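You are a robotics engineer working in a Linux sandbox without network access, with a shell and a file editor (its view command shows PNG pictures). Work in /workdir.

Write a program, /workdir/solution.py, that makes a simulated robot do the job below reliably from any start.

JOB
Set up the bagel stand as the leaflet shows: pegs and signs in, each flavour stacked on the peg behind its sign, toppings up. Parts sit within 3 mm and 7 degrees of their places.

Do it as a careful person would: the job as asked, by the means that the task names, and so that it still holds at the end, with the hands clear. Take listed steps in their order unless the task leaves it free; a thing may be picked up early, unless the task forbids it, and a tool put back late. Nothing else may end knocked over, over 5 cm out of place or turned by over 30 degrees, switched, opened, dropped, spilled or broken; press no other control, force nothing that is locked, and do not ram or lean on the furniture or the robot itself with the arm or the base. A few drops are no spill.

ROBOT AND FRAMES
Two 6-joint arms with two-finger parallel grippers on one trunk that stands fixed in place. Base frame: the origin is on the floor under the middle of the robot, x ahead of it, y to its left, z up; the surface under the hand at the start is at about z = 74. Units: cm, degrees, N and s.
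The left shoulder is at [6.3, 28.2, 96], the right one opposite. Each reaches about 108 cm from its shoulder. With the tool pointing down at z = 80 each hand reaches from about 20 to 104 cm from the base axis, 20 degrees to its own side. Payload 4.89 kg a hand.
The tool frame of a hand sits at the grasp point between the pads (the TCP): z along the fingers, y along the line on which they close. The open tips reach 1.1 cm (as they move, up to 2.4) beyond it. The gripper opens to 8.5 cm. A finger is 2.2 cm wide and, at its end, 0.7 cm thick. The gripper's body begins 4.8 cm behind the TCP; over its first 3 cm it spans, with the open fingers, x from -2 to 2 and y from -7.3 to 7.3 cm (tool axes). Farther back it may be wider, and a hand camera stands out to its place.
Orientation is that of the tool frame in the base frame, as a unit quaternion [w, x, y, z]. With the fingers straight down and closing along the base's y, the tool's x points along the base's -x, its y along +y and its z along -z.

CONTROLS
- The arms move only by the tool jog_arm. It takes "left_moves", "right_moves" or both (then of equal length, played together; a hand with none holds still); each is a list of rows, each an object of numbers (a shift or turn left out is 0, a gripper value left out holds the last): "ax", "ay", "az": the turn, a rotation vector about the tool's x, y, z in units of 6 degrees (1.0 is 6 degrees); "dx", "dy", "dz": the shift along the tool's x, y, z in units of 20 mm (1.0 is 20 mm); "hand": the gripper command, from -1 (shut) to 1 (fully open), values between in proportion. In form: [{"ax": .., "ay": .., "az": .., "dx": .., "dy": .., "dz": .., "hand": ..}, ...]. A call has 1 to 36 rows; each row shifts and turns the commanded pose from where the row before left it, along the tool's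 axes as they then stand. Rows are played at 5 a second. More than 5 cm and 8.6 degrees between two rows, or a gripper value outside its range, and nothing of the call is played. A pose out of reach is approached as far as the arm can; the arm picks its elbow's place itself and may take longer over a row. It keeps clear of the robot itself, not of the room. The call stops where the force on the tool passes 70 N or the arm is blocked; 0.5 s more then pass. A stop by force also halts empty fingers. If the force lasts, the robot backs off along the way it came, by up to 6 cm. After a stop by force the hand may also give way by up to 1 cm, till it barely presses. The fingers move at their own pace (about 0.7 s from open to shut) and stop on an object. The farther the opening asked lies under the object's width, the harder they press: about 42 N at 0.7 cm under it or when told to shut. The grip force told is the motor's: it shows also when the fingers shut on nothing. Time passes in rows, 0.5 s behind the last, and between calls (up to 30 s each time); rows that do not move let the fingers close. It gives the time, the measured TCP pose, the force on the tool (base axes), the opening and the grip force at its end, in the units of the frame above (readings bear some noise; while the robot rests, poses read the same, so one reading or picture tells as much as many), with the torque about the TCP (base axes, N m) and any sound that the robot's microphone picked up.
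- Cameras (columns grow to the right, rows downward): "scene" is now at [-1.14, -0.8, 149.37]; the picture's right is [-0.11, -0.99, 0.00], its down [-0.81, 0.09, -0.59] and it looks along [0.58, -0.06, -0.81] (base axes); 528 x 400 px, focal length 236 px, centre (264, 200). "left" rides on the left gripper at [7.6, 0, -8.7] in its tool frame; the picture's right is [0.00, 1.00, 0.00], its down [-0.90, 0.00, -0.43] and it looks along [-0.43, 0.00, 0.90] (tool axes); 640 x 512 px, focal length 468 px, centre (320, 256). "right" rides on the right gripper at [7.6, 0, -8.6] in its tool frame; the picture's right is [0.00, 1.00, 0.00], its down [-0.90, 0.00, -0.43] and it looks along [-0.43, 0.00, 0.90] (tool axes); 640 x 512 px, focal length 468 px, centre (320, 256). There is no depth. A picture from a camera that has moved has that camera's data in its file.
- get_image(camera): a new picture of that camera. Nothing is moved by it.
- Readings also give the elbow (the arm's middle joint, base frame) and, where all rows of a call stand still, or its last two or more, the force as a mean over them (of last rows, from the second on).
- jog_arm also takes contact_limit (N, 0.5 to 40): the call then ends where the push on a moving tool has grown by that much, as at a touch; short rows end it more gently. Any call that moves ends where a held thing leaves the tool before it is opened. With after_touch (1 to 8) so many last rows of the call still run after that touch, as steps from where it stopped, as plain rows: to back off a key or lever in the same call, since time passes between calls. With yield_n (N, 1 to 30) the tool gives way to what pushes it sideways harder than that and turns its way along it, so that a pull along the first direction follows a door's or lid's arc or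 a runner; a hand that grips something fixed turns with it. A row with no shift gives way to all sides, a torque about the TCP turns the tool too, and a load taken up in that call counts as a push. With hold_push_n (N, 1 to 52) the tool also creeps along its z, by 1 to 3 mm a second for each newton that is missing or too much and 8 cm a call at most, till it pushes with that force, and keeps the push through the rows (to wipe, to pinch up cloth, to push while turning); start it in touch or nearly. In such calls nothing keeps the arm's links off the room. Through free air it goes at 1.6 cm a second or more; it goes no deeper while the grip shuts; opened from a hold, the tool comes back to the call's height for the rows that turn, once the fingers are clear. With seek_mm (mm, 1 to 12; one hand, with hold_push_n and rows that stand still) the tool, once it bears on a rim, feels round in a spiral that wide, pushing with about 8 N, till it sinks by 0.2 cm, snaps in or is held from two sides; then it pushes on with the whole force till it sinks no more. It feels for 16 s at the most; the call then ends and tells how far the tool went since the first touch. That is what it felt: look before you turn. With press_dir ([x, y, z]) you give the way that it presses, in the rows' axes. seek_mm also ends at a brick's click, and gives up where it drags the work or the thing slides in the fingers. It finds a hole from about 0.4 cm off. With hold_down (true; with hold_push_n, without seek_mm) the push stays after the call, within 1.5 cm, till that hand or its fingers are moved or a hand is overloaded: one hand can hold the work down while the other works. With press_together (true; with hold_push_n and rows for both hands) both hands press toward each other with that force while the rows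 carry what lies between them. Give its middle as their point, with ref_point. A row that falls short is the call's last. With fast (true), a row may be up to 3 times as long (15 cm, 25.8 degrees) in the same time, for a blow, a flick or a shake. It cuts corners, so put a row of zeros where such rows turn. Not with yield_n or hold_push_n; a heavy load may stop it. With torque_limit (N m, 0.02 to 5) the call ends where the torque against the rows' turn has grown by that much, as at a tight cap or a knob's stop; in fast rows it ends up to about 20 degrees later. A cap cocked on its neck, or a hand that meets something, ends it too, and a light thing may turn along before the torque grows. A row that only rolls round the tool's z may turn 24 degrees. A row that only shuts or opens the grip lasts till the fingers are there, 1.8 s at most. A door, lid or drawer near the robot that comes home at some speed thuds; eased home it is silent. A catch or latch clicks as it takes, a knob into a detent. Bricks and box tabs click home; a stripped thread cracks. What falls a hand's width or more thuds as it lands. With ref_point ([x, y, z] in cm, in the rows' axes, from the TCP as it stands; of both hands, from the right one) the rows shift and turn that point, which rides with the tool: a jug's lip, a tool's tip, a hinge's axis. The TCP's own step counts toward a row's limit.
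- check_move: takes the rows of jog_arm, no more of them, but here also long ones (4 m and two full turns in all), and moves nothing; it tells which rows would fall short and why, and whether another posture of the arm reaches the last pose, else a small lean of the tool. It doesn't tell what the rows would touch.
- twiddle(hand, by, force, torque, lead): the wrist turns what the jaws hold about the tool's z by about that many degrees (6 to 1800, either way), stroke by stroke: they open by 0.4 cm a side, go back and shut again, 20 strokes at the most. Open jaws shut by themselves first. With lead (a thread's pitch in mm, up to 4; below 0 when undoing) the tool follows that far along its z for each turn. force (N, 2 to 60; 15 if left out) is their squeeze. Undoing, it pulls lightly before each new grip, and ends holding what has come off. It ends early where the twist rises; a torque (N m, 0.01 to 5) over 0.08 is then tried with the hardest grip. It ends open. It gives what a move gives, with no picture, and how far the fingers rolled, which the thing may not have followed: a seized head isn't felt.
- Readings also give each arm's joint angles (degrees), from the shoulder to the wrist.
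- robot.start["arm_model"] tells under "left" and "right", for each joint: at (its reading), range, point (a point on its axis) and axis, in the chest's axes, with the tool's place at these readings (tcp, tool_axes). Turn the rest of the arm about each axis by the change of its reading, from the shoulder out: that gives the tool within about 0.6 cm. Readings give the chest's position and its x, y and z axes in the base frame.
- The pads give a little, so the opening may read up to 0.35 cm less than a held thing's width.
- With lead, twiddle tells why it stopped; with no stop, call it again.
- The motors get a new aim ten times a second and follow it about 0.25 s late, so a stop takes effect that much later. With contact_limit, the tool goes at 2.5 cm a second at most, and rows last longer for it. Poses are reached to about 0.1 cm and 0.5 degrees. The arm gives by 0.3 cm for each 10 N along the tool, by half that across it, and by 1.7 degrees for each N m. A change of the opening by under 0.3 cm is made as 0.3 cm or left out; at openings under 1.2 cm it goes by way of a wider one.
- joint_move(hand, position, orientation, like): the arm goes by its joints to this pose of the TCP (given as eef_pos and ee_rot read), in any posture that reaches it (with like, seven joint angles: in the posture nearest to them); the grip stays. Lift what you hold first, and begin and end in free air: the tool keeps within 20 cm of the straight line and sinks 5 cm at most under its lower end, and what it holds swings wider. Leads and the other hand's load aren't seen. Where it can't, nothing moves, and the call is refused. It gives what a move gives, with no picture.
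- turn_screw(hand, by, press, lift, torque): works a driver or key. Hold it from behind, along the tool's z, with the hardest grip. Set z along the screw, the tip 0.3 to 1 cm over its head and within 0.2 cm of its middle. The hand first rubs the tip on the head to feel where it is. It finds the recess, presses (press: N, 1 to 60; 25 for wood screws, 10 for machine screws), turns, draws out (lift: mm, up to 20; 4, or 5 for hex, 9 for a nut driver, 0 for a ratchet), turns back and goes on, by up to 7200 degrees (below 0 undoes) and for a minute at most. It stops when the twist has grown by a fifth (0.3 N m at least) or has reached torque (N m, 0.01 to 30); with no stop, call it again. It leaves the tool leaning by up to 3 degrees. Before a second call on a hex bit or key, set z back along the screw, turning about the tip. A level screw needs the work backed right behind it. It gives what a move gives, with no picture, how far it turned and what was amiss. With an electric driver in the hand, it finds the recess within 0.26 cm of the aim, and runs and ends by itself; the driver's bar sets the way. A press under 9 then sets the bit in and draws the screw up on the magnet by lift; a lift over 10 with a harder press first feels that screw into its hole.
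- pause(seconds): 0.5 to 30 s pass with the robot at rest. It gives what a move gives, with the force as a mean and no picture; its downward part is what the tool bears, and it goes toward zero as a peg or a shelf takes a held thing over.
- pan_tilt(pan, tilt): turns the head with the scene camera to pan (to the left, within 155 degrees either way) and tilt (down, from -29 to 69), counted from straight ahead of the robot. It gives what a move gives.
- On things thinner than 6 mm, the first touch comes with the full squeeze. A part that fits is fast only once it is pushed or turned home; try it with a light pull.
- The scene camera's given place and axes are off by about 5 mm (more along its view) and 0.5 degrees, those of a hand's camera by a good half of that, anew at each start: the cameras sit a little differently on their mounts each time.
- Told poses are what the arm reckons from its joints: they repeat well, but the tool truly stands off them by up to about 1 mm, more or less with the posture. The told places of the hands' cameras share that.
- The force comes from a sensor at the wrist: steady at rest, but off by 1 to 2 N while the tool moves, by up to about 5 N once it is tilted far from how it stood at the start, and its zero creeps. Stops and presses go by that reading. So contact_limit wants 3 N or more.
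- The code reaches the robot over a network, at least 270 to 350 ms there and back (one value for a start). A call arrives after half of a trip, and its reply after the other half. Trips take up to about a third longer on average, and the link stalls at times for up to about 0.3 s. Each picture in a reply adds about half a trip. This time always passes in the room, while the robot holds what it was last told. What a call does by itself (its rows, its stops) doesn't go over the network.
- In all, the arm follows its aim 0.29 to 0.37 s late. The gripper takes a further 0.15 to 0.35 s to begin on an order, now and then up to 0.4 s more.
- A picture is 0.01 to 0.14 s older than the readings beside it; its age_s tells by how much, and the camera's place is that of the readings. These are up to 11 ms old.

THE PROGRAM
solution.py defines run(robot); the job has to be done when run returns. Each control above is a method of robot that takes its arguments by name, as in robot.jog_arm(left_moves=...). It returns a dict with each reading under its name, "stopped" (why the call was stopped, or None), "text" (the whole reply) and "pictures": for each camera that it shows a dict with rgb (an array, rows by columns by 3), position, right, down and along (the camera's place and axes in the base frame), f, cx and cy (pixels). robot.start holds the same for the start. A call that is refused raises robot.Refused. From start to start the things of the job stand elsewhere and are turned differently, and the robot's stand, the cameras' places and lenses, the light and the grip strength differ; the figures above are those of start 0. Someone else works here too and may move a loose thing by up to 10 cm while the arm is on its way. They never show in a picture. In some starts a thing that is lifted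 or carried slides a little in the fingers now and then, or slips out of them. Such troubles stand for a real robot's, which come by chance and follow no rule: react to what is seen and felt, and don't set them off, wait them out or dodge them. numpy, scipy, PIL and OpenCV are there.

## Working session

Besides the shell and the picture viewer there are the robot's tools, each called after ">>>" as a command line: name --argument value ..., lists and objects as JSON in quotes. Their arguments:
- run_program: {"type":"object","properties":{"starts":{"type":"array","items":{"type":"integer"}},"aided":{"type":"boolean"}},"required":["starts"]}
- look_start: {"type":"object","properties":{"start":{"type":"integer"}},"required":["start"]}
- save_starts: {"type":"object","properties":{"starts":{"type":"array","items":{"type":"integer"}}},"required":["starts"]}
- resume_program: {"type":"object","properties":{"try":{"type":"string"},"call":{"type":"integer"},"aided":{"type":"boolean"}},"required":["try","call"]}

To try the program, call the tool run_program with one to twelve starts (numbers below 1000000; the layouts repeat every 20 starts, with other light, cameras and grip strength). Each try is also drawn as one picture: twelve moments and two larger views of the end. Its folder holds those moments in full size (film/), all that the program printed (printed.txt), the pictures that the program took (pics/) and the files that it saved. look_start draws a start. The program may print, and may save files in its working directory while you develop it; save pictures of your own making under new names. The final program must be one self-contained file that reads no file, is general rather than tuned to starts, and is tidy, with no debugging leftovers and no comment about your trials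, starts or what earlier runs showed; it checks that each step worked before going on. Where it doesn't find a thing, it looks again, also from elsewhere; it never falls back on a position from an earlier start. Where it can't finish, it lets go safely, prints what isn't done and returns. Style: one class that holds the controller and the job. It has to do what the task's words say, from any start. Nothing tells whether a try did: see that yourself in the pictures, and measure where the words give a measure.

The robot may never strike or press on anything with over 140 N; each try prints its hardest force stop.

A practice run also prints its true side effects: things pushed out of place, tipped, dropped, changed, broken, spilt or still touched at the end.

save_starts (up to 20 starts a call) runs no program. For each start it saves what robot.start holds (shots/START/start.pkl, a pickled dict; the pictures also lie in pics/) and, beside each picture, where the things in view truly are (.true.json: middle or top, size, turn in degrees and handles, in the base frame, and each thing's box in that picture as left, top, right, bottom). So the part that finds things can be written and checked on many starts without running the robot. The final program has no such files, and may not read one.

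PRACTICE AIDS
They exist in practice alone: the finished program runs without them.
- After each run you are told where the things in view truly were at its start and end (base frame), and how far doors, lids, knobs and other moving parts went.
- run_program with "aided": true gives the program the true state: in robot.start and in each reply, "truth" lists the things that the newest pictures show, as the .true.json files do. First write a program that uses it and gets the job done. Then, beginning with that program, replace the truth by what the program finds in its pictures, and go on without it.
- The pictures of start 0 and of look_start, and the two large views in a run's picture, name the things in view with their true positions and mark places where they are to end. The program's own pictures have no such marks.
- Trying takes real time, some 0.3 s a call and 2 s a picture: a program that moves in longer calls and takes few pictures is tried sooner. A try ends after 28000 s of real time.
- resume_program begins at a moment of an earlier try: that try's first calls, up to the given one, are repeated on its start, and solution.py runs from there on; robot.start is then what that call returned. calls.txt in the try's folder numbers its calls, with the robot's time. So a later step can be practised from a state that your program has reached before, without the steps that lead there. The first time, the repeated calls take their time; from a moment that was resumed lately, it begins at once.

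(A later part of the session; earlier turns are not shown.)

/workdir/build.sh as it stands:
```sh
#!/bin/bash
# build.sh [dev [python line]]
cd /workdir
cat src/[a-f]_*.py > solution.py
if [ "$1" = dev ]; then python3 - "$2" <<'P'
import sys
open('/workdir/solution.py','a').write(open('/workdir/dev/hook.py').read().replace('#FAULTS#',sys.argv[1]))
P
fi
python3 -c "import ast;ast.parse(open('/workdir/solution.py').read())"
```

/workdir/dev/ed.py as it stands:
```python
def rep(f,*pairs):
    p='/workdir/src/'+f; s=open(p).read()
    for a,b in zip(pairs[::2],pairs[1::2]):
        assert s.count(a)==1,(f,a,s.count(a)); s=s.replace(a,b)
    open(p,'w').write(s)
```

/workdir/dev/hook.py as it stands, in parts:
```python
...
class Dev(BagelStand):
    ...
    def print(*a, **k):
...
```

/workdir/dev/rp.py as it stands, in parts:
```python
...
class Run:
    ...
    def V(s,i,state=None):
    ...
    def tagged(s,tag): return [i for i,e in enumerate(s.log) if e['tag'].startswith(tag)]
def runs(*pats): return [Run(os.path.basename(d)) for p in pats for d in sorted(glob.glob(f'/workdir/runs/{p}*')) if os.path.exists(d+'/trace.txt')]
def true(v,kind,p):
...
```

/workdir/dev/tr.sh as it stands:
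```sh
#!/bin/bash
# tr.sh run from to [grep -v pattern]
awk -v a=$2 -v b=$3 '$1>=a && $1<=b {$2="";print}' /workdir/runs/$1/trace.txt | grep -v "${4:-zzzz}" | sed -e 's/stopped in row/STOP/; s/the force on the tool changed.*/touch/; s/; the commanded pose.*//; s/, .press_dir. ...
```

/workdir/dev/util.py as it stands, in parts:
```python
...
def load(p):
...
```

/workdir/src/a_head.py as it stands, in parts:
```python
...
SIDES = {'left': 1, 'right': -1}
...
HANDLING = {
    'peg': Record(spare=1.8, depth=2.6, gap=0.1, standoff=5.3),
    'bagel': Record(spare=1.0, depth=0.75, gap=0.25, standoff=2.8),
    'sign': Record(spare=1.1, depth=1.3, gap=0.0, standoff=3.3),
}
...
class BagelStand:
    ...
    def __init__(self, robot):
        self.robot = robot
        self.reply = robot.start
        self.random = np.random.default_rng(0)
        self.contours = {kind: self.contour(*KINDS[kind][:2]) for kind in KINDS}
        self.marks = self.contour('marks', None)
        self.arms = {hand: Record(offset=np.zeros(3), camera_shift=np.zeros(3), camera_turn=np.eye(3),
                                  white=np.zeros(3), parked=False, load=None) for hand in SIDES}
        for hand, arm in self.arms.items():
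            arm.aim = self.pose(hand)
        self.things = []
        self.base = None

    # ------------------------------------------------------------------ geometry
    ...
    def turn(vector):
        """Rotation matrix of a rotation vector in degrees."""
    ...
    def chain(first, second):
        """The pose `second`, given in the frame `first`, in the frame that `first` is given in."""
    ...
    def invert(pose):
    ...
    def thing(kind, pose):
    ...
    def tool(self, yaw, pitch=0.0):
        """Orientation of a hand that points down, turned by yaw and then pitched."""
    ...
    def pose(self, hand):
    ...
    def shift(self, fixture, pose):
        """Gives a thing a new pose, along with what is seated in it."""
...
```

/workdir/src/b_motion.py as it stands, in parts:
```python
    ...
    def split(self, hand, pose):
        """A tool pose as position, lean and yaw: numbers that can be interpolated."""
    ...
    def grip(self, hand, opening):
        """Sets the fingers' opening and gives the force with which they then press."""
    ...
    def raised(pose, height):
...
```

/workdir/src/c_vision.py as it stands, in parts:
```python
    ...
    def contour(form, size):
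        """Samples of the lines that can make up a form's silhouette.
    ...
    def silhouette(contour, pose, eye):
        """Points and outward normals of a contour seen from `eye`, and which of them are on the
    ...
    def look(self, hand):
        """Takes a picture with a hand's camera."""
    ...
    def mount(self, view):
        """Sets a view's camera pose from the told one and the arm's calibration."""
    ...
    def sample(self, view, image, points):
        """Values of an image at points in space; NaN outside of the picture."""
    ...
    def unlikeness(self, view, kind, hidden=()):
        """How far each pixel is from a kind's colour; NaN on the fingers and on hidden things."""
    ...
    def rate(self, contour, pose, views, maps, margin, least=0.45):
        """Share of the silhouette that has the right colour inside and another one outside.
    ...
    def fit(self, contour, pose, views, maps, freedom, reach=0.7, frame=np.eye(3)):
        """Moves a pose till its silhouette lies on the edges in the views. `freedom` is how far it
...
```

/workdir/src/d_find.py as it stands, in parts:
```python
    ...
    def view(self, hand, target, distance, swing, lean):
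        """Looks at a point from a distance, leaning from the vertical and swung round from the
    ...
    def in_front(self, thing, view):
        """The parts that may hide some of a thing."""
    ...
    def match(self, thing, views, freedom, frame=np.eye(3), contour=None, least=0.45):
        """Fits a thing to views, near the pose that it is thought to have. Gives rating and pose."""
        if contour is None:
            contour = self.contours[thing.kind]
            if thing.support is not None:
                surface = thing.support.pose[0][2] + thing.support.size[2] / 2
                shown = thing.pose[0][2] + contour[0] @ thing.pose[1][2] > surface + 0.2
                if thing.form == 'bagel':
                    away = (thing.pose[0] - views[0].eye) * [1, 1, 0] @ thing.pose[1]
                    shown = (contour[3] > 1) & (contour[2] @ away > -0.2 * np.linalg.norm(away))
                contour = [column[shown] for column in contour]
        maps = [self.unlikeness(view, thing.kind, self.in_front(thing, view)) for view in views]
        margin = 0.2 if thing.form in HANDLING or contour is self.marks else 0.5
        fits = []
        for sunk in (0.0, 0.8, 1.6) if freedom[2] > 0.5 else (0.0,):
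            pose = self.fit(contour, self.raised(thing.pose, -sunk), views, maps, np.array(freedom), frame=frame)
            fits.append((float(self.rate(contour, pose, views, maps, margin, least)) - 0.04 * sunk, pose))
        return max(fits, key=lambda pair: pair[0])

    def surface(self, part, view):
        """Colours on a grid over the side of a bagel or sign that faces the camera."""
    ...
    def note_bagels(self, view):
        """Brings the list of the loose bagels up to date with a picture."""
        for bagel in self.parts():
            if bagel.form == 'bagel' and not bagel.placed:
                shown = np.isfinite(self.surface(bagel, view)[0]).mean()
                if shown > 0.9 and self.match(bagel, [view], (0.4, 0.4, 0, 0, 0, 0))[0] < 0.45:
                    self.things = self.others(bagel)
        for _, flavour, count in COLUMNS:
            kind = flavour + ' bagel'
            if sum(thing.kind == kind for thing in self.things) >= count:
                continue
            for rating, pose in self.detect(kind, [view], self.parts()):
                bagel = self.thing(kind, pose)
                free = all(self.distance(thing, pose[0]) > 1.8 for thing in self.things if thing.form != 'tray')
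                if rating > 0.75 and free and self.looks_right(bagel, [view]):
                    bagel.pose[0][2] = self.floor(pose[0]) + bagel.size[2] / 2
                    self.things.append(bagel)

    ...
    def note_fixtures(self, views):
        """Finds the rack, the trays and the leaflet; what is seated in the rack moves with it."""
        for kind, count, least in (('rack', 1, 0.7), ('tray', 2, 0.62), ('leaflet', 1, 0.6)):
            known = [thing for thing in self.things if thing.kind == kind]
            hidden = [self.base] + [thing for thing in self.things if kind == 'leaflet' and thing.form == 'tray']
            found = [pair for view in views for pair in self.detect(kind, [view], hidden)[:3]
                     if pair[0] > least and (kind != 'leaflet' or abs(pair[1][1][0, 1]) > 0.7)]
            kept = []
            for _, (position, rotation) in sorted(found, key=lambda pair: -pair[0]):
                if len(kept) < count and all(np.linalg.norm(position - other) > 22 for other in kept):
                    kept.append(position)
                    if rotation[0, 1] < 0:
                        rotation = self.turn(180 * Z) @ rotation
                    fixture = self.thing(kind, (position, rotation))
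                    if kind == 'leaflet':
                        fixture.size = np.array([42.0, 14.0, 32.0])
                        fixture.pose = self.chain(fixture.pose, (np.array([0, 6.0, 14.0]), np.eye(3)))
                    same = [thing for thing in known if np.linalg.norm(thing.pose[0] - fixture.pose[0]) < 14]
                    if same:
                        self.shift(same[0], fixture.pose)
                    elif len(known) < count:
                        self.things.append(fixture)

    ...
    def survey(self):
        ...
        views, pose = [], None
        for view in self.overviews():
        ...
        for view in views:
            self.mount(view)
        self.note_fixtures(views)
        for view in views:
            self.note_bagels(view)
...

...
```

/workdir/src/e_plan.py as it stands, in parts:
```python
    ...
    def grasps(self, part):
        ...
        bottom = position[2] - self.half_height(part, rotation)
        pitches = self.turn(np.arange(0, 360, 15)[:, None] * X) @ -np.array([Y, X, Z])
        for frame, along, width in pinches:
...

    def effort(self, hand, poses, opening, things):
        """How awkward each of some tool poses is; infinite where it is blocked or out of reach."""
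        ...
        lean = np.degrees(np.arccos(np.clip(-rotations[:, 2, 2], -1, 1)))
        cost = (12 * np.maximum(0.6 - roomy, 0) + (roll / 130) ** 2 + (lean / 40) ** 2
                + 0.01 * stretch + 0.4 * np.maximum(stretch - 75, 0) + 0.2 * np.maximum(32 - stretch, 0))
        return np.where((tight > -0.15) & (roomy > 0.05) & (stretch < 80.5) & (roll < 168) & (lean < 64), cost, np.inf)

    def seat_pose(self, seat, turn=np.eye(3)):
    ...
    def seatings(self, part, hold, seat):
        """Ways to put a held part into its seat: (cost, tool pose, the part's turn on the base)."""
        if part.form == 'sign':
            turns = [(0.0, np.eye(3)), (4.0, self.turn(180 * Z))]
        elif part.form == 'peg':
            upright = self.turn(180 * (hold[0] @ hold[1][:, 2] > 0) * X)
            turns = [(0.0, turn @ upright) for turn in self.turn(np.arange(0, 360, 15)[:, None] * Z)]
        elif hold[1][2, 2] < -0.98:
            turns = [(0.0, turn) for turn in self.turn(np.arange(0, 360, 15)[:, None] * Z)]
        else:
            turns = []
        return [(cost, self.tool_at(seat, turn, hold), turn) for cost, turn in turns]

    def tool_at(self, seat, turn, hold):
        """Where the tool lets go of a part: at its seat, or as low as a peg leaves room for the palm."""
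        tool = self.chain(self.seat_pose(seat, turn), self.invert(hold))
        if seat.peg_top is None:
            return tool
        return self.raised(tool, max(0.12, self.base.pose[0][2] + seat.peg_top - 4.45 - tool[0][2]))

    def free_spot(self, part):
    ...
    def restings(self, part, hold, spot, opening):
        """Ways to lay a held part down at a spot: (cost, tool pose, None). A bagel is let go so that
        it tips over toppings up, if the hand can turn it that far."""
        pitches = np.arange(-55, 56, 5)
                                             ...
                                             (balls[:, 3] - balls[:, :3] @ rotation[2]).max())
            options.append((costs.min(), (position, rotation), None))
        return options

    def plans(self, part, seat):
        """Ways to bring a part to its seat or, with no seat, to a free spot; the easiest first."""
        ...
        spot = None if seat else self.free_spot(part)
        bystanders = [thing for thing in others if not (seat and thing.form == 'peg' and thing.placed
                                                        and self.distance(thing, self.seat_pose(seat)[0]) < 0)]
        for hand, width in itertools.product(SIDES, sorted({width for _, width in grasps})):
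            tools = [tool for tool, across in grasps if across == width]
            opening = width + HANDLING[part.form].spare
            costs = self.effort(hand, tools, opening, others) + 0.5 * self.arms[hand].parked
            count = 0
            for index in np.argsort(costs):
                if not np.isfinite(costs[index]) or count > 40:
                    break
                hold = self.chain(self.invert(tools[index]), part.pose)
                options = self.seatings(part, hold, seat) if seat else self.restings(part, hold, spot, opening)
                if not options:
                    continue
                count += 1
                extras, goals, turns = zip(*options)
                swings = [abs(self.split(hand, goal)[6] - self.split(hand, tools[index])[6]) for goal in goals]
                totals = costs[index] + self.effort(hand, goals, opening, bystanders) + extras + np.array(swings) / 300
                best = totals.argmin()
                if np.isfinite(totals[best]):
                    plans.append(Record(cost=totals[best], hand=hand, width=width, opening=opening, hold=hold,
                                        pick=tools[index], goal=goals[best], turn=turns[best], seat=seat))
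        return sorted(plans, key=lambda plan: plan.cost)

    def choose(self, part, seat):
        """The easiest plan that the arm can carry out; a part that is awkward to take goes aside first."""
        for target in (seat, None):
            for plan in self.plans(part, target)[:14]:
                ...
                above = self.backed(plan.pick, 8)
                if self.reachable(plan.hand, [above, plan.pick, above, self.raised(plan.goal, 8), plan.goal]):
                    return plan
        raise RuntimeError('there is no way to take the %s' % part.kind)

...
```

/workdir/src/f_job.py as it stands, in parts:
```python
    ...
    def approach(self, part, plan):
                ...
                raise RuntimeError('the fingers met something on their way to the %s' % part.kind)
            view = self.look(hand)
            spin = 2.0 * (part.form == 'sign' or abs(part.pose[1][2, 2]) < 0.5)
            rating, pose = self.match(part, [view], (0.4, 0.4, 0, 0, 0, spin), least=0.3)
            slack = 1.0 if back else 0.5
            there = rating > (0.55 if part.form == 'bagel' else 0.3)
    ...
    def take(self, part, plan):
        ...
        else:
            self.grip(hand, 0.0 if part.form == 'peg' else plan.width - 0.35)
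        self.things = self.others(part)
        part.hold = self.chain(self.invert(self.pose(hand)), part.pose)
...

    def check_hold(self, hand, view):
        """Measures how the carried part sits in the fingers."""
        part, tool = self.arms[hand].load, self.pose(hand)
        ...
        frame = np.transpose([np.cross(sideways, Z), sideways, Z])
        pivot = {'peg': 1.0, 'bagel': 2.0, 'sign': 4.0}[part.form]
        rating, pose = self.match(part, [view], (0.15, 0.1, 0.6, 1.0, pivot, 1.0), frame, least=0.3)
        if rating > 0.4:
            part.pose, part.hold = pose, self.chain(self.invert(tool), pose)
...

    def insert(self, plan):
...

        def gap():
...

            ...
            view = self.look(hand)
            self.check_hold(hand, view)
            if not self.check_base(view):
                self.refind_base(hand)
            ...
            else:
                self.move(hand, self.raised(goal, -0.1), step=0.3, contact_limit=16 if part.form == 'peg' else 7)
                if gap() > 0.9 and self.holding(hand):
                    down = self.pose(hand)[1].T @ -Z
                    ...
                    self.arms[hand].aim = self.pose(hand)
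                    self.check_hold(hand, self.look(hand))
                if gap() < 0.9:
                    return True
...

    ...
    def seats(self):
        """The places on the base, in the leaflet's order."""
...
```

```bash
cd /workdir/dev; cat > u6.py <<'E'
from rp import *
res={}
for R in runs('014','016'):
    S=R.S
    for i in R.tagged('insert'):
        v=R.V(i); h=v.hand; part=S.arms[h].load; tool=S.pose(h); part.pose=S.chain(tool,part.hold); t=true(v,part.kind,part.pose[0])
        if not t or np.linalg.norm(part.pose[0]-t['centre'])>1.5: continue
        sideways = tool[1][:, 1] * [1, 1, 0] / np.hypot(*tool[1][:2, 1]); frame = np.transpose([np.cross(sideways, Z), sideways, Z])
        row=[(1,(part.pose[0]-t['centre'])@frame)]
        for fr in ((0.15, 0.1, 0.6, 1.0, 2, 1.0),(.15,.1,.5,.3,.3,.3),(.05,.05,.5,.3,.3,.3),(.1,.05,.05,.3,.3,.3)):
            r,p=S.match(part,[v],fr,frame,least=.3); row.append((r,(p[0]-t['centre'])@frame))
        res.setdefault(part.form,[]).append(row)
        if part.form=='sign' or abs(row[0][1][2])>.15: print(R.name[4:],i,part.kind[:11],t['tilt'],*[f'{r:.2f}{e}' for r,e in row])
for f,rows in res.items():
    E=np.array([[e for r,e in row] for row in rows]); Q=np.array([[r for r,e in row] for row in rows]); print(f,len(E),'mean',*E.mean(0),'\n   std',*E.std(0),Q.min(0))
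E
python3 u6.py
```

```text
start0 93 flax sign 0 1.00[0.12 0.05 0.04] 0.96[ 0.15  0.   -0.07] 0.91[ 0.18  0.   -0.09] 0.89[0.12 0.04 0.02] 0.89[0.12 0.04 0.04]
start0 98 sesame sign 0 1.00[0.01 0.09 0.03] 1.00[0.03 0.06 0.03] 1.00[0.03 0.05 0.03] 1.00[0.02 0.08 0.05] 1.00[0.03 0.07 0.03]
start0 103 beetroot si 0 1.00[0.05 0.02 0.03] 0.99[ 0.1  -0.01  0.  ] 0.98[ 0.15 -0.01 -0.06] 0.98[0.07 0.01 0.05] 0.98[0.09 0.01 0.03]
start1 109 flax sign 0 1.00[ 0.12 -0.01  0.02] 0.96[ 0.13  0.05 -0.15] 0.95[ 0.15  0.04 -0.17] 0.95[ 0.13  0.01 -0.14] 0.92[0.06 0.01 0.  ]
start1 110 flax sign 3 1.00[ 0.2   0.08 -0.49] 0.44[ 0.21  0.05 -0.24] 0.44[ 0.22  0.05 -0.25] 0.44[ 0.2   0.07 -0.23] 0.42[ 0.21  0.08 -0.49]
start1 115 sesame sign 0 1.00[0.06 0.08 0.03] 1.00[ 0.07  0.07 -0.1 ] 1.00[ 0.06  0.07 -0.1 ] 1.00[ 0.06  0.07 -0.09] 1.00[0.   0.08 0.01]
start1 120 beetroot si 0 1.00[-0.02  0.08  0.05] 1.00[ 0.04  0.1  -0.  ] 1.00[ 0.08  0.1  -0.04] 1.00[0.   0.08 0.08] 1.00[0.03 0.09 0.05]
start10 106 flax sign 0 1.00[-0.1   0.04  0.44] 0.91[-0.08  0.01 -0.01] 0.93[-0.06  0.01 -0.04] 0.94[-0.09  0.02  0.  ] 0.57[-0.14  0.03  0.43]
start10 116 sesame sign 0 1.00[ 0.02  0.05 -0.01] 0.98[ 0.01  0.03 -0.03] 0.98[ 0.02  0.03 -0.05] 0.98[ 0.02  0.04 -0.04] 0.98[ 0.01  0.04 -0.02]
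start10 121 beetroot si 0 1.00[-0.07  0.02  0.01] 0.95[-0.05 -0.    0.01] 0.95[-0.03 -0.01 -0.02] 0.95[-0.06  0.    0.02] 0.95[-0.05  0.    0.01]
start13 102 flax sign 0 1.00[ 0.1  -0.07 -0.04] 0.60[ 0.12 -0.07 -0.1 ] 0.58[ 0.14 -0.07 -0.12] 0.57[ 0.11 -0.07 -0.06] 0.57[ 0.11 -0.07 -0.05]
start13 103 flax sign 5 1.00[ 0.04 -0.04 -0.3 ] 0.42[ 0.04 -0.04 -0.3 ] 0.39[ 0.04 -0.04 -0.3 ] 0.39[ 0.04 -0.04 -0.3 ] 0.39[ 0.04 -0.04 -0.3 ]
start13 108 sesame sign 0 1.00[ 0.13  0.05 -0.02] 0.89[ 0.13  0.01 -0.07] 0.89[ 0.14  0.01 -0.08] 0.89[ 0.14  0.03 -0.07] 0.86[ 0.11  0.03 -0.03]
start13 109 sesame sign 6 1.00[ 0.22  0.01 -0.58] 0.43[ 0.26  0.01 -0.07] 0.43[ 0.27  0.01 -0.08] 0.43[ 0.23  0.01 -0.03] 0.44[ 0.31  0.01 -0.56]
start13 114 beetroot si 0 1.00[ 0.04 -0.02 -0.02] 0.97[ 0.1  -0.03 -0.37] 0.59[ 0.05 -0.03 -0.05] 0.59[ 0.04 -0.02 -0.03] 0.59[ 0.04 -0.02 -0.02]
start7 84 flax sign 0 1.00[ 0.03 -0.06  0.01] 0.84[ 0.04 -0.05 -0.16] 0.82[ 0.07 -0.04 -0.18] 0.80[ 0.04 -0.05 -0.14] 0.74[-0.01 -0.05 -0.  ]
start7 170 sesame sign 0 1.00[-0.   -0.    0.03] 0.99[-0.02 -0.   -0.12] 0.99[-0.03 -0.   -0.12] 0.99[-0.01 -0.   -0.14] 0.99[-0.09 -0.    0.01]
start7 175 beetroot si 0 1.00[0.04 0.01 0.04] 0.97[ 0.05  0.01 -0.14] 0.89[ 0.08  0.01 -0.17] 0.87[ 0.05  0.01 -0.13] 0.79[-0.02  0.01  0.02]
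peg 20 mean [-0.02  0.02  0.03] [-0.01  0.03  0.11] [-0.    0.03  0.12] [-0.02  0.03  0.13] [0.   0.03 0.03] 
   std [0.06 0.03 0.04] [0.07 0.04 0.12] [0.06 0.04 0.07] [0.06 0.04 0.09] [0.06 0.04 0.04] [1.   0.56 0.5  0.5  0.51]
bagel 46 mean [0.05 0.02 0.02] [ 0.08  0.01 -0.02] [ 0.08  0.02 -0.02] [0.06 0.02 0.01] [0.05 0.02 0.02] 
   std [0.06 0.04 0.04] [0.06 0.06 0.07] [0.06 0.06 0.06] [0.06 0.05 0.06] [0.06 0.05 0.04] [1.   0.51 0.51 0.52 0.51]
sign 18 mean [ 0.06  0.02 -0.04] [ 0.07  0.01 -0.11] [ 0.09  0.01 -0.1 ] [ 0.06  0.02 -0.07] [ 0.05  0.02 -0.05] 
   std [0.08 0.05 0.22] [0.08 0.04 0.11] [0.09 0.04 0.08] [0.08 0.04 0.1 ] [0.1  0.04 0.21] [1.   0.42 0.39 0.39 0.39]
```

```bash
cd /workdir/dev; python3 rp.py .8 016_start13:102,114,103 016_start1:109,110 016_start10:106
```

```text
(no output)
```

View /workdir/view/s.png

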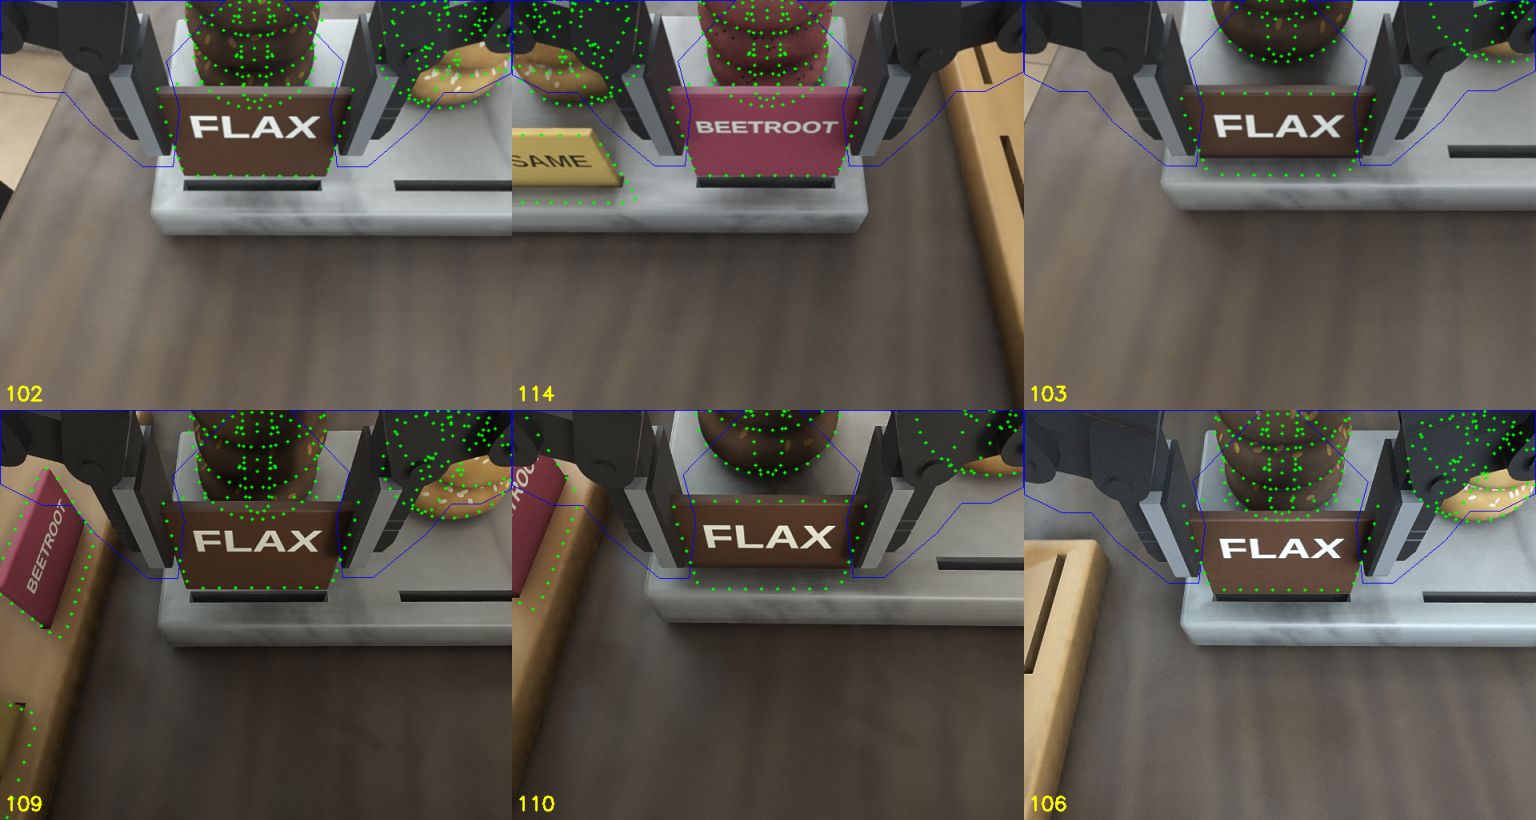

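```bash
cd /workdir; dev/tr.sh 016_start13 211 218 look; dev/tr.sh 016_start13 193 199 look;  dev/tr.sh 016_start10 264 272 detect;  dev/tr.sh 016_start10 362 383 'detect\|look'; grep -c refind runs/016*/trace.txt; grep -h 'ATTEMPT\|approach 0.[0-4]\|seated 0.[1-5]\|check_base 0.[0-5]' runs/016_start1/trace.txt | grep -v ATT | awk '{$2="";print}' | cut -c1-130
```

```text
211  jog r 23 [43.48 5.63 89.38] w 5.28 4.1 F [ 0.7 -0.1 -0.1]
212  match sesame bagel check_hold 0.65 moved [-0.02 0.03 0.01] [ 0. 0.4 -0. ] err [0.09 0.07 0.07] tilt 0
212  match base check_base 1.00 moved [-0.05 -0.01 -0. ] [0. 0. 0.1] err [0.08 0.11 0. ] tilt 0
213  jog r 1 [43.35 5.62 89.36] w 5.28 5.0 F [ 0.8 -0.4 -0.3]
214  jog r 16 [43.38 5.6 81.9 ] w 5.28 4.0 F [ 0.5 0.1 -0.3] {'contact_limit': 5}
215  jog r 5 [43.38 5.59 81.89] w 6.64 0.1 F [0.3 0.2 0. ]
216  jog r 2 [43.35 5.58 83.8 ] w 6.64 0.0 F [ 0.3 0.1 -0.5]
217  jog r 2 [43.41 5.59 89.91] w 6.64 0.1 F [ 0.4 -0.7 -0.7]
218  match sesame bagel seated 0.56 moved [-0.06 0.02 -0.08] [0. 0. 0.] err [ 0.04 -0.28 -0.08] tilt 0
218  ATTEMPT sesame bagel [0. 2. 6.3]
193  jog r 25 [43.43 5.54 89.5 ] w 5.4 3.9 F [-0.3 -0.7 -0.4]
194  match sesame bagel check_hold 0.66 moved [ 0.02 0.02 -0.04] [ 0. 0.3 -0. ] err [ 0.09 0.08 -0.04] tilt 0
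194  match base check_base 1.00 moved [-0.01 0. 0. ] [ 0. -0. 0.1] err [0.13 0.12 0. ] tilt 0
195  jog r 16 [43.44 5.58 81.82] w 5.4 3.4 F [ 0.3 -0.6 -0.1] {'contact_limit': 5}
196  jog r 5 [43.44 5.58 81.81] w 6.56 0.2 F [ 0.4 -0.5 0.1]
197  jog r 3 [43.42 5.53 83.76] w 6.56 0.0 F [ 0.1 -0.3 -1. ]
198  jog r 2 [43.36 5.55 89.8 ] w 6.56 0.0 F [ 0.2 -0.4 -0.6]
199  match sesame bagel seated 0.71 moved [-0.07 0.14 -0.01] [0. 0. 0.] err [ 0.09 0.04 -0.01] tilt 0
199  ATTEMPT sesame bagel [0. 2. 4.3]
264  jog r 5 [49.36 20.59 76.58] w 5.16 2.5 F [ 0.1 -0.7 0.1]
265  jog r 5 [49.36 20.59 76.59] w 5.56 0.1 F [ 0. -0.3 -0.8]
266  jog r 5 [49.36 20.59 76.6 ] w 5.12 5.1 F [ 0.2 -0.3 -0.1]
267  jog r 4 [49.34 20.6 79.13] w 4.97 17.2 F [ 0. -0.3 -0.3]
268  jog r 20 [49.31 20.61 80.62] w 4.97 0.1 F [-0.4 0.2 -0.8] STOP 1 (right hand): the held thing left the tool
268  PRINT beetroot bagel: the beetroot bagel slipped out
269  jog r 5 [49.31 20.61 80.64] w 7.16 0.1 F [-0.2 0. -0.7]
270  jog r 2 [49.3 20.56 82.64] w 7.16 0.1 F [-0.1 -0.4 -0.5]
271  jog r 2 [49.3 20.57 88.65] w 7.16 0.1 F [-0.3 -0.1 -0.8]
272  jog r 22 [ 41.9 -49.94 105.9 ] w 8.52 0.1 F [ 0. 0. -0.6]
362  plan left 1.67 seat [71.2 13.89 78.93 -0. 0. 0. -7.86] [ 49.32 -1.71 79.33 -0. -0. 0. -99.06]
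363  jog l 16 [71.18 13.85 88.17] w 6.72 0.0 F [0.7 0.3 0.9]
364  match sesame sign approach 0.51 moved [-0.18 0.03 -0. ] [ 0. -0. -0.1] err [0.12 0.61 0. ] tilt 0
365  jog l 4 [71.03 13.9 82.22] w 6.72 0.0 F [ 0. -0.1 1.3]
366  match sesame sign approach 0.49 moved [ 0.01 0.12 -0. ] [ 0. -0. -0.2] err [0.13 0.73 0. ] tilt 0
367  jog l 7 [71.07 13.95 80.9 ] w 6.72 0.0 F [ 0.9 -0.4 2.5] {'contact_limit': 5} STOP 6 (left hand): touch
368  jog l 3 [71.05 13.96 86.14] w 6.72 0.1 F [ 1. -0.2 0.6]
368  PRINT sesame sign: the fingers met something on their way to the sesame sign
369  jog l 12 [ 63.3 4.22 118.92] w 8.52 0.1 F [ 0. -0.8 0.5]
371  jog l 9 [64.41 5.34 98.53] w 8.52 0.0 F [ 0.9 -0.1 1.2]
373  jog l 7 [60.68 1.01 96.56] w 8.52 0.1 F [0.9 0.6 1.5]
374  ATTEMPT sesame sign [ 0. -4.4 2. ]
375  plan left 1.67 seat [71.01 13.39 78.93 0. 0. -0. -7.67] [ 49.32 -1.71 79.33 -0. -0. 0. -99.06]
376  jog l 8 [71.03 13.33 88.13] w 6.72 0.1 F [0.8 0.1 0.8]
377  match sesame sign approach 1.00 moved [-0.06 -0.07 0. ] [ 0. 0. -0.3] err [0.05 0.02 0. ] tilt 0
378  jog l 3 [70.98 13.25 82.19] w 6.72 0.0 F [ 0.1 -0.4 0.8]
379  match sesame sign approach 1.00 moved [-0.02 -0.01 0. ] [ 0. 0. -0.2] err [0.02 0.01 0. ] tilt 0
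380  jog l 7 [70.91 13.22 78.89] w 6.72 0.0 F [ 0.9 -0.1 1.1] {'contact_limit': 5}
381  match sesame sign approach 1.00 moved [ 0.02 -0.03 0. ] [ 0. 0. -0.1] err [ 0.04 -0.02 0. ] tilt 0
382  jog l 5 [70.93 13.31 78.92] w 5.6 20.1 F [ 0.7 -0.5 0.9]
383  jog l 4 [70.92 13.31 81.48] w 5.6 20.2 F [ 0.6 -0.7 0.7]
runs/016_start1/trace.txt:0
runs/016_start10/trace.txt:0
runs/016_start13/trace.txt:0
runs/016_start7/trace.txt:0
158  match sesame bagel seated 0.29 moved [-0.06 0.02 -0.01] [ 0. 0.1 -0. ] err [ 0.46 -0.1 -0.01] tilt 0
160  match sesame bagel seated 0.40 moved [-0.09 0.03 -0. ] [0. 0.1 0. ] err [ 0.43 -0.04 -0. ] tilt 0
162  match sesame bagel seated 0.44 moved [-0.11 -0.03 -0.01] [ 0. 0. -0.] err [ 0.36 -0.07 -0.01] tilt 0
164  match sesame bagel seated 0.43 moved [-0.1 0.02 0.01] [ 0. 0.1 -0. ] err [ 0.4 -0.07 0.01] tilt 0
166  match sesame bagel seated 0.44 moved [-0.12 -0.03 -0.01] [ 0. 0. -0.] err [ 0.38 -0.12 -0.01] tilt 0
281  match base check_base 0.36 moved [0.01 0.01 0. ] [-0. 0. -0.] err [ 0.17 -0.02 -0. ] tilt 0
323  match base check_base 0.04 moved [0. 0. 0.] [ 0. 0. -0.] err [ 0.18 -0.04 -0. ] tilt 0
331  match flax sign approach 0.45 moved [ 0.02 -0.16 0. ] [-0. 0. 0.1] err [ 0.16 -0.43 0. ] tilt 0
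333  match flax sign approach 0.22 moved [-0.3 0.1 -0. ] [-0. -0. -0.2] err [-0.13 -0.33 -0. ] tilt 0
345  match flax sign approach 0.44 moved [-0.04 -0.03 0. ] [-0. 0. 0.5] err [0.14 0.02 0. ] tilt 0
347  match flax sign approach 0.38 moved [-0.02 -0.02 -0. ] [ 0. -0. 0.1] err [ 0.13 -0. -0. ] tilt 0
388  match base check_base 0.28 moved [ 0.02 0. -0. ] [-0. -0. -0.] err [ 0.15 -0.04 -0. ] tilt 0
399  match base check_base 0.41 moved [ 0.01 0.02 -0. ] [-0. 0. 0.1] err [ 0.13 -0.02 -0. ] tilt 0
402  match base check_base 0.00 moved [0. 0. 0.] [0. 0. 0.] err [ 0.13 -0.05 -0. ] tilt 0
```

```bash
cd /workdir; dev/tr.sh 016_start1 148 200 'look\|detect\|check_base' | cut -c1-140 | head -44; grep 'look.*approach' runs/016_start1/trace.txt | awk '$1>328 && $1<350'; cd dev; python3 - <<'E'
import pickle
L=pickle.load(open('/workdir/runs/016_start1/log.pkl','rb'))
for i,e in enumerate(L):
    if 148<=e['n']<=200: print(i,e['n'],[(t['centre'],t['tilt']) for t in e['truth'] if t['name'] in('sesame bagel','long peg') and abs(t['centre'][1]+5)<3],end=';')
E
```

```text
148  jog r 5 [48.54 30.18 76.67] w 5.72 0.0 F [-0.2 0.2 0.4]
149  jog r 5 [48.54 30.18 76.71] w 5.16 5.0 F [0.1 0.1 1.3]
150  jog r 4 [48.6 30.19 79.25] w 5.16 5.1 F [-0.2 -0.7 -1.1]
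151  jog r 23 [46.77 -5.15 89.49] w 5.16 5.9 F [-0.9 -0.5 -1. ]
152  match sesame bagel check_hold 0.71 moved [0.1 0.04 0.04] [-0.7 0.3 0. ] err [0.14 0.04 0.12] tilt 0
153  jog r 1 [46.65 -5.26 89.38] w 5.16 5.5 F [-0.2 -0.2 0.2]
154  jog r 16 [46.67 -5.24 81.9 ] w 5.16 5.3 F [-0.6 -0.6 -1. ] {'contact_limit': 5}
155  jog r 5 [46.66 -5.24 81.9 ] w 6.64 0.1 F [-0.4 -0.3 -0.7]
156  jog r 3 [46.64 -5.32 83.86] w 6.64 0.0 F [-0.1 -1.4 -0.9]
157  jog r 2 [46.51 -5.37 89.83] w 6.64 0.0 F [-1.3 -0.1 -0.7]
158  match sesame bagel seated 0.29 moved [-0.06 0.02 -0.01] [ 0. 0.1 -0. ] err [ 0.46 -0.1 -0.01] tilt 0
159  jog r 25 [47.76 -0.12 92.94] w 8.53 0.1 F [-0.1 -0.9 -0.9]
160  match sesame bagel seated 0.40 moved [-0.09 0.03 -0. ] [0. 0.1 0. ] err [ 0.43 -0.04 -0. ] tilt 0
161  jog r 8 [45.99 -3.45 93.73] w 8.53 0.1 F [ 0.5 -0.4 -1.1]
162  match sesame bagel seated 0.44 moved [-0.11 -0.03 -0.01] [ 0. 0. -0.] err [ 0.36 -0.07 -0.01] tilt 0
163  jog r 8 [47.74 0. 92.95] w 8.53 0.0 F [-0.8 -1.2 -0.5]
164  match sesame bagel seated 0.43 moved [-0.1 0.02 0.01] [ 0. 0.1 -0. ] err [ 0.4 -0.07 0.01] tilt 0
165  jog r 8 [45.84 -3.4 93.74] w 8.53 0.1 F [ 0.3 -0.5 -0.9]
166  match sesame bagel seated 0.44 moved [-0.12 -0.03 -0.01] [ 0. 0. -0.] err [ 0.38 -0.12 -0.01] tilt 0
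167  jog r 17 [ 45.7 -5.86 107. ] w 8.53 0.1 F [ 0.5 0.1 -0.7]
169  jog r 15 [41.54 0.25 94.21] w 8.53 0.1 F [-0.5 -0.5 -0.2]
171  jog r 14 [40.75 -8.29 94.6 ] w 8.53 0.2 F [-0.5 -0.2 -0.8]
173  jog r 7 [48.01 -4.08 95.64] w 8.53 0.1 F [ 0.8 -0.7 -0.3]
175  jog r 15 [ 48.52 -11.88 94.25] w 8.53 0.0 F [ 0.4 -0.6 -0.1]
176  match sesame bagel inspect 0.78 moved [ 0.01 -0.01 0.02] [-3.9 5.6 0. ] err [ 0.16 0.05 -0.02] tilt 0
176  match sesame bagel inspect 0.78 moved [ 0. -0. 0.] [-0.1 0.1 0. ] err [ 0.16 0.05 -0.02] tilt 0
176  match sesame bagel level 0.78 moved [-0. -0. -0.] [ 0. 0. -0.] err [ 0.15 0.05 -0. ] tilt 0
176  top sesame bagel p93 0.118 seen 1.00 halves 108 107 z [ 0. -0. 1.]
176  inspect sesame bagel [46.15 -5.2 78.63] -> (array([46.35, -5.05, 77.6 ]), array([-0., 0., 1.]), 'err [ 0.15 0.05 -0. ] tilt 0')
176  ATTEMPT sesame bagel [0. 2. 2.3]
177  plan right 1.92 ASIDE [ 46.17 -5.16 79.07 15.46 -25.71 0. 31.02] [ 38.53 12.63 76.62 15. -25.98 0. 30. ]
178  jog r 15 [42.42 -7.45 86.81] w 6.64 0.1 F [-1.3 -0.8 -0.5]
179  match sesame bagel approach 0.71 moved [-0.03 0.04 -0. ] [-0. 0. -0.] err [ 0.13 0.09 -0. ] tilt 0
180  jog r 4 [44.95 -5.83 81.64] w 6.64 0.1 F [-1.2 -0.8 -0.6]
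181  match sesame bagel approach 0.74 moved [-0.02 -0.02 -0. ] [-0. 0. -0.] err [ 0.1 0.07 -0. ] tilt 0
181  top sesame bagel p93 0.144 seen 1.00 halves 129 127 z [0. 0. 1.]
182  jog r 6 [46.1 -5.14 79.18] w 6.64 0.0 F [-1.5 -1.5 -0.5] {'contact_limit': 5}
183  match sesame bagel approach 0.67 moved [0.1 0.04 0. ] [-0. 0. 0.] err [ 0.2 0.11 -0. ] tilt 0
184  jog r 5 [46.1 -5.14 79.19] w 5.36 3.4 F [-1.1 -1.6 -0.1]
185  jog r 4 [46.17 -5.15 81.77] w 5.36 3.3 F [-1. -1.5 -1.2]
186  jog r 15 [38.54 12.66 78.75] w 5.36 3.2 F [-1. -0.4 -1.2]
187  jog r 5 [38.51 12.65 76.74] w 5.36 3.0 F [-1.4 -1.7 0.2] {'contact_limit': 5}
188  jog r 5 [38.51 12.65 76.74] w 6.43 0.1 F [-1.5 -1.1 -0.5]
189  jog r 2 [37.63 12.14 78.47] w 6.43 0.0 F [-1.1 -0.8 -1.9]
 331  649.9   look 101 right approach<attempt<fill
 333  652.0   look 102 right approach<attempt<fill
 343  668.8   look 106 right approach<attempt<fill
 345  670.9   look 107 right approach<attempt<fill
 347  673.9   look 108 right approach<attempt<fill
48 152 [([46.6, -5.2, 80.6], 0), ([46.7, -5.2, 88.1], 0)];49 158 [([46.4, -5.1, 80.6], 3), ([46.2, -5.1, 77.6], 0)];50 160 [([46.4, -5.1, 80.6], 3), ([46.2, -5.1, 77.6], 0)];51 162 [([46.4, -5.1, 80.6], 3), ([46.2, -5.1, 77.6], 0)];52 164 [([46.4, -5.1, 80.6], 3), ([46.2, -5.1, 77.6], 0)];53 166 [([46.4, -5.1, 80.6], 3), ([46.2, -5.1, 77.6], 0)];54 168 [([46.4, -5.1, 80.6], 3), ([46.2, -5.1, 77.6], 0)];55 170 [([46.4, -5.1, 80.6], 3), ([46.2, -5.1, 77.6], 0)];56 172 [([46.4, -5.1, 80.6], 3), ([46.2, -5.1, 77.6], 0)];57 174 [([46.4, -5.1, 80.6], 3), ([46.2, -5.1, 77.6], 0)];58 176 [([46.4, -5.1, 80.6], 3), ([46.2, -5.1, 77.6], 0)];59 179 [([46.4, -5.1, 80.6], 3), ([46.2, -5.1, 77.6], 0)];60 181 [([46.4, -5.1, 80.6], 3), ([46.2, -5.1, 77.6], 0)];61 183 [([46.4, -5.1, 80.6], 3), ([46.2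, -5.1, 77.6], 0)];62 193 [([46.5, -5.2, 80.6], 0)];63 195 [([46.5, -5.2, 80.6], 0)];64 197 [([46.5, -5.2, 80.6], 0)];65 199 [([46.5, -5.2, 80.6], 0)];
```

```bash
cd /workdir/dev; python3 - <<'E'
from ed import rep
rep('a_head.py',"        self.things = []\n","        self.things = []\n        self.picks = []\n")
rep('d_find.py',"""        fits = []
        for sunk in (0.0, 0.8, 1.6) if freedom[2] > 0.5 else (0.0,):
            pose = self.fit(contour, self.raised(thing.pose, -sunk), views, maps, np.array(freedom), frame=frame)
            fits.append((float(self.rate(contour, pose, views, maps, margin, least)) - 0.04 * sunk, pose))
        return max(fits, key=lambda pair: pair[0])
""",'''        position, rotation = thing.pose
        places = position + self.random.normal(size=(150, 3)) * freedom[:3] @ frame.T
        elsewhere = places[self.rate(contour, (places, rotation), views, maps, 1.5 * margin, least).argmax()]
        fits = []
        for start, handicap in ((position, 0.0), (elsewhere, 0.1)):
            pose = self.fit(contour, (start, rotation), views, maps, np.array(freedom), frame=frame)
            fits.append((float(self.rate(contour, pose, views, maps, margin, least)) - handicap, pose))
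        return max(fits, key=lambda pair: pair[0])

    def shown(self, part, view):
        """Share of a part's silhouette that nothing keeps from being seen."""
        points, _, on = self.silhouette(self.contours[part.kind], part.pose, view.eye)
        distance = self.unlikeness(view, part.kind, self.in_front(part, view))
        return np.isfinite(self.sample(view, distance, points))[on].mean()
''',
"""                shown = thing.pose[0][2] + contour[0]""","""                bare = thing.pose[0][2] + contour[0]""",
"shown = (contour[3] > 1)","bare = (contour[3] > 1)","column[shown]","column[bare]",
"""                shown = np.isfinite(self.surface(bagel, view)[0]).mean()
                if shown > 0.9 and""","""                if self.shown(bagel, view) > 0.9 and""",
"""                    if same:
                        self.shift(same[0], fixture.pose)
                    elif len(known) < count:
""","""                    if same and kind != 'leaflet' and np.linalg.norm(same[0].pose[0] - position) > 1.5:
                        self.shift(same[0], fixture.pose)
                    elif not same and len(known) < count:
""",
"""            self.mount(view)
        self.note_fixtures(views)""","""            self.mount(view)
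        self.things = [self.base]
        self.note_fixtures(views)""")
rep('e_plan.py',"pitches = self.turn(np.arange(0, 360, 15)[:, None] * X)","pitches = self.turn(np.arange(0, 360, 12 if part.form == 'bagel' else 15)[:, None] * X)",
'''        """Ways to put a held part into its seat: (cost, tool pose, the part's turn on the base)."""
        if part.form == 'sign':
            turns = [(0.0, np.eye(3)), (4.0, self.turn(180 * Z))]
        elif part.form == 'peg':
            upright = self.turn(180 * (hold[0] @ hold[1][:, 2] > 0) * X)
            turns = [(0.0, turn @ upright) for turn in self.turn(np.arange(0, 360, 15)[:, None] * Z)]
        elif hold[1][2, 2] < -0.98:
            turns = [(0.0, turn) for turn in self.turn(np.arange(0, 360, 15)[:, None] * Z)]
        else:
            turns = []
        return [(cost, self.tool_at(seat, turn, hold), turn) for cost, turn in turns]
''','''        """Ways to put a held part into its seat: pairs of cost and tool pose. A bagel that would
        have to be dropped the last bit of its way costs more, for it may bounce off centre."""
        turns = self.turn(np.arange(0, 360, 180 if part.form == 'sign' else 10)[:, None] * Z)
        if part.form == 'peg':
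            turns = turns @ self.turn(180 * (hold[0] @ hold[1][:, 2] > 0) * X)
        tools = [self.tool_at(seat, turn, hold) for turn in turns]
        drop = self.chain(tools[0], hold)[0][2] - self.seat_pose(seat)[0][2]
        return [(12 * min(drop, 1) + 4 * (part.form == 'sign' and index), tool) for index, tool in enumerate(tools)]
''',
'''        """Where the tool lets go of a part: at its seat, or as low as a peg leaves room for the palm."""
        tool = self.chain(self.seat_pose(seat, turn), self.invert(hold))
        if seat.peg_top is None:
            return tool
        return self.raised(tool, max(0.12, self.base.pose[0][2] + seat.peg_top - 4.45 - tool[0][2]))
''','''        """Where the tool lets go of a part: at its seat or, if a peg would meet the palm, higher."""
        tool = self.chain(self.seat_pose(seat, turn), self.invert(hold))
        if seat.peg_top is None or tool[1][2, 2] > -0.9:
            return tool
        return self.raised(tool, max(0.0, self.base.pose[0][2] + seat.peg_top - 4.45 - tool[0][2]))
''',
"spot: (cost, tool pose, None). A bagel is let go so that\n        it tips","spot: pairs of cost and tool pose. A bagel is let go so\n        that it tips",
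"options.append((costs.min(), (position, rotation), None))","options.append((costs.min(), (position, rotation)))")
p='/workdir/src/e_plan.py'; s=open(p).read()
a=s.index("        bystanders = "); b=s.index("        return sorted(plans")
s=s[:a]+'''        for hand, width in itertools.product(SIDES, sorted({width for _, width in grasps})):
            picks = [tool for tool, across in grasps if across == width]
            opening = width + HANDLING[part.form].spare
            endings = {}
            for pick, cost in zip(picks, self.effort(hand, picks, opening, others)):
                if not np.isfinite(cost):
                    continue
                hold = self.chain(self.invert(pick), part.pose)
                axes = hold[1] if part.form == 'sign' else hold[1][:, 2]
                style = tuple(np.round(np.r_[hold[0], axes.ravel()], 2))
                if style not in endings:
                    extras, goals = zip(*(self.seatings(part, hold, seat) if seat
                                          else self.restings(part, hold, spot, opening)))
                    endings[style] = (goals, self.effort(hand, goals, opening, others) + extras,
                                      np.array([self.split(hand, goal)[6] for goal in goals]))
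                goals, costs, yaws = endings[style]
                tries = sum(np.linalg.norm(pick[0] - old[0]) < 2 and np.trace(pick[1].T @ old[1]) > 2.8
                            for old in self.picks)
                costs = (costs + cost + np.abs(yaws - self.split(hand, pick)[6]) / 300
                         + 0.5 * self.arms[hand].parked + 1.5 * tries)
                goal = goals[costs.argmin()]
                if np.isfinite(costs.min()):
                    plans.append(Record(cost=costs.min(), hand=hand, width=width, opening=opening, hold=hold, seat=seat,
                                        pick=pick, goal=goal, turn=self.base.pose[1].T @ goal[1] @ hold[1]))
'''+s[b:]
s=s.replace("""plan.goal]):
                    return plan""","""plan.goal]):
                    self.picks.append(plan.pick)
                    return plan""")
open(p,'w').write(s)
rep('f_job.py',"""            view = self.look(hand)
            spin =""","""            view = self.look(hand)
            if self.shown(part, view) < 0.25:
                continue
            spin =""",
"""        else:
            self.grip(hand, 0.0 if part.form == 'peg' else plan.width - 0.35)""","""        else:
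            self.grip(hand, 0.0 if part.form == 'peg' else plan.width - 0.55)""",
"""        pivot = {'peg': 1.0, 'bagel': 2.0, 'sign': 4.0}[part.form]
        rating, pose = self.match(part, [view], (0.15, 0.1, 0.6, 1.0, pivot, 1.0), frame, least=0.3)
""","""        play, pivot = (0.3, 4.0) if disturbed else (0.06, 0.3)
        rating, pose = self.match(part, [view], (play, 0.05, 0.6, 0.3, pivot, 0.3), frame, least=0.3)
""",
'''    def check_hold(self, hand, view):
        """Measures how the carried part sits in the fingers."""''','''    def check_hold(self, hand, view, disturbed):
        """Measures how far the carried part has slid in the fingers and, if it was disturbed, how
        it has turned."""''',
"""            self.check_hold(hand, view)
""","""            self.check_hold(hand, view, attempt > 1)
""",
"contact_limit=16 if part.form == 'peg' else 7)","contact_limit=16 if part.form == 'peg' else 10)",
"gap() > 0.9 and","gap() > 0.8 and","""                    self.check_hold(hand, self.look(hand))
                if gap() < 0.9:""","""                if gap() < 0.8:""")
E
cat > u7.py <<'E'
from rp import *
for R in runs('016'):
    S=R.S; R.V(15); S.picks=[]; print(R.name)
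    for seat in S.seats():
        t=time.time(); part=[x for x in S.things if x.kind==seat.kind and not x.placed]
        if not part: continue
        part=part[0]; P=S.plans(part,seat); p=P[0]
        print(f"{seat.kind[:2]}{seat.kind.split()[1][0]} {p.hand[0]} {p.cost:.1f} {np.degrees(np.arcsin(p.pick[1][2,0])):.0f} {time.time()-t:.1f}s",end=' | ')
        part.pose=S.seat_pose(seat); part.placed=True; part.support=S.base
    print()
E
python3 u7.py
```

```text
016_start1
shp l 1.2 0 0.6s | lop l 1.2 0 0.6s | shp l 1.1 0 0.6s | flb l 2.9 -36 0.6s | flb l 1.1 0 0.6s | flb l 1.7 -12 0.6s | seb l 2.8 36 0.6s | seb l 2.5 -36 0.6s | seb l 1.4 -12 0.6s | seb l 1.3 -0 0.6s | beb l 2.5 -36 0.6s | beb r 1.6 -0 0.6s | beb l 1.3 -12 0.6s | fls l 1.7 0 0.0s | ses l 1.5 0 0.1s | bes l 1.5 0 0.0s | 
016_start10
shp l 1.3 0 0.5s | lop l 1.3 0 0.5s | shp l 1.2 0 0.5s | flb l 2.8 -36 0.6s | flb l 1.7 -12 0.6s | seb l 2.7 -36 0.6s | seb r 3.2 -36 0.6s | seb l 1.2 0 0.6s | beb l 2.8 -36 0.6s | beb r 1.6 0 0.5s | beb l 1.3 -12 0.6s | fls l 1.9 0 0.1s | ses l 1.7 0 0.1s | bes l 1.6 0 0.1s | 
016_start13
shp l 1.0 0 0.5s | lop l 1.3 -15 0.5s | shp l 1.1 0 0.5s | flb l 4.3 -36 0.5s | seb r 2.9 -36 0.5s | seb l 2.9 -36 0.5s | beb l 2.8 36 0.5s | beb r 2.3 -12 0.5s | beb r 1.8 -0 0.5s | fls r 2.0 0 0.0s | ses r 2.2 0 0.0s | bes r 2.2 0 0.0s | 
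016_start7
shp r 1.0 0 0.6s | lop r 1.0 0 0.6s | shp r 1.1 0 0.6s | flb l 2.9 -36 0.6s | flb r 1.1 0 0.7s | flb r 1.2 12 0.6s | seb l 3.2 -36 0.6s | seb r 2.6 -36 0.6s | seb r 1.0 0 0.6s | seb r 0.9 -0 0.6s | beb r 3.3 36 0.6s | beb r 1.8 12 0.6s | beb r 1.2 -0 0.5s | fls r 2.3 0 0.1s | ses r 2.5 0 0.1s | bes r 2.4 0 0.1s | 
```

```bash
cd /workdir/dev; python3 - <<'E'
from ed import rep
rep('e_plan.py',"""        cost = (12 * np.maximum(0.6 - roomy, 0) + (roll / 130) ** 2 + (lean / 40) ** 2
""","""        cost = (12 * np.maximum(0.6 - roomy, 0) + (roll / 130) ** 2 + lean / 35 + 3 * np.maximum(-rotations[:, 2, 0], 0)
""")
E
python3 u7.py; cd ..; ./build.sh dev
```

```text
016_start1
shp l 1.2 0 0.6s | lop l 1.2 0 0.6s | shp l 1.1 0 0.6s | flb l 4.0 36 0.6s | flb l 1.1 0 0.6s | flb r 2.5 12 0.6s | seb l 3.2 36 0.6s | seb l 3.4 36 0.6s | seb r 1.5 -0 0.6s | seb l 1.3 -0 0.6s | beb l 3.5 36 0.6s | beb r 1.6 -0 0.6s | beb l 2.2 12 0.6s | fls l 1.7 0 0.0s | ses l 1.5 0 0.1s | bes l 1.5 0 0.0s | 
016_start10
shp l 1.3 0 0.5s | lop l 1.3 0 0.5s | shp l 1.2 0 0.5s | flb l 3.5 36 0.6s | flb r 2.4 12 0.6s | seb r 3.7 36 0.6s | seb r 3.7 36 0.6s | seb l 1.2 0 0.6s | beb l 3.5 36 0.6s | beb r 1.6 0 0.5s | beb l 2.2 12 0.6s | fls l 1.9 0 0.1s | ses l 1.7 0 0.1s | bes l 1.6 0 0.1s | 
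016_start13
shp l 1.0 0 0.5s | lop l 3.4 -15 0.4s | shp l 1.1 0 0.5s | flb r 5.4 36 0.5s | seb r 3.9 36 0.5s | seb r 3.9 36 0.5s | beb l 3.3 36 0.5s | beb r 3.1 12 0.6s | beb r 1.8 -0 0.5s | fls r 2.0 0 0.0s | ses r 2.2 0 0.0s | bes r 2.2 0 0.0s | 
016_start7
shp r 1.0 0 0.6s | lop r 1.0 0 0.6s | shp r 1.1 0 0.6s | flb r 4.0 36 0.6s | flb r 1.1 0 0.6s | flb r 1.7 12 0.6s | seb r 3.7 36 0.6s | seb r 3.5 36 0.6s | seb r 1.0 0 0.6s | seb r 0.9 -0 0.6s | beb r 3.7 36 0.6s | beb r 2.3 12 0.6s | beb r 1.2 -0 0.5s | fls r 2.3 0 0.1s | ses r 2.5 0 0.1s | bes r 2.4 0 0.1s | 
```

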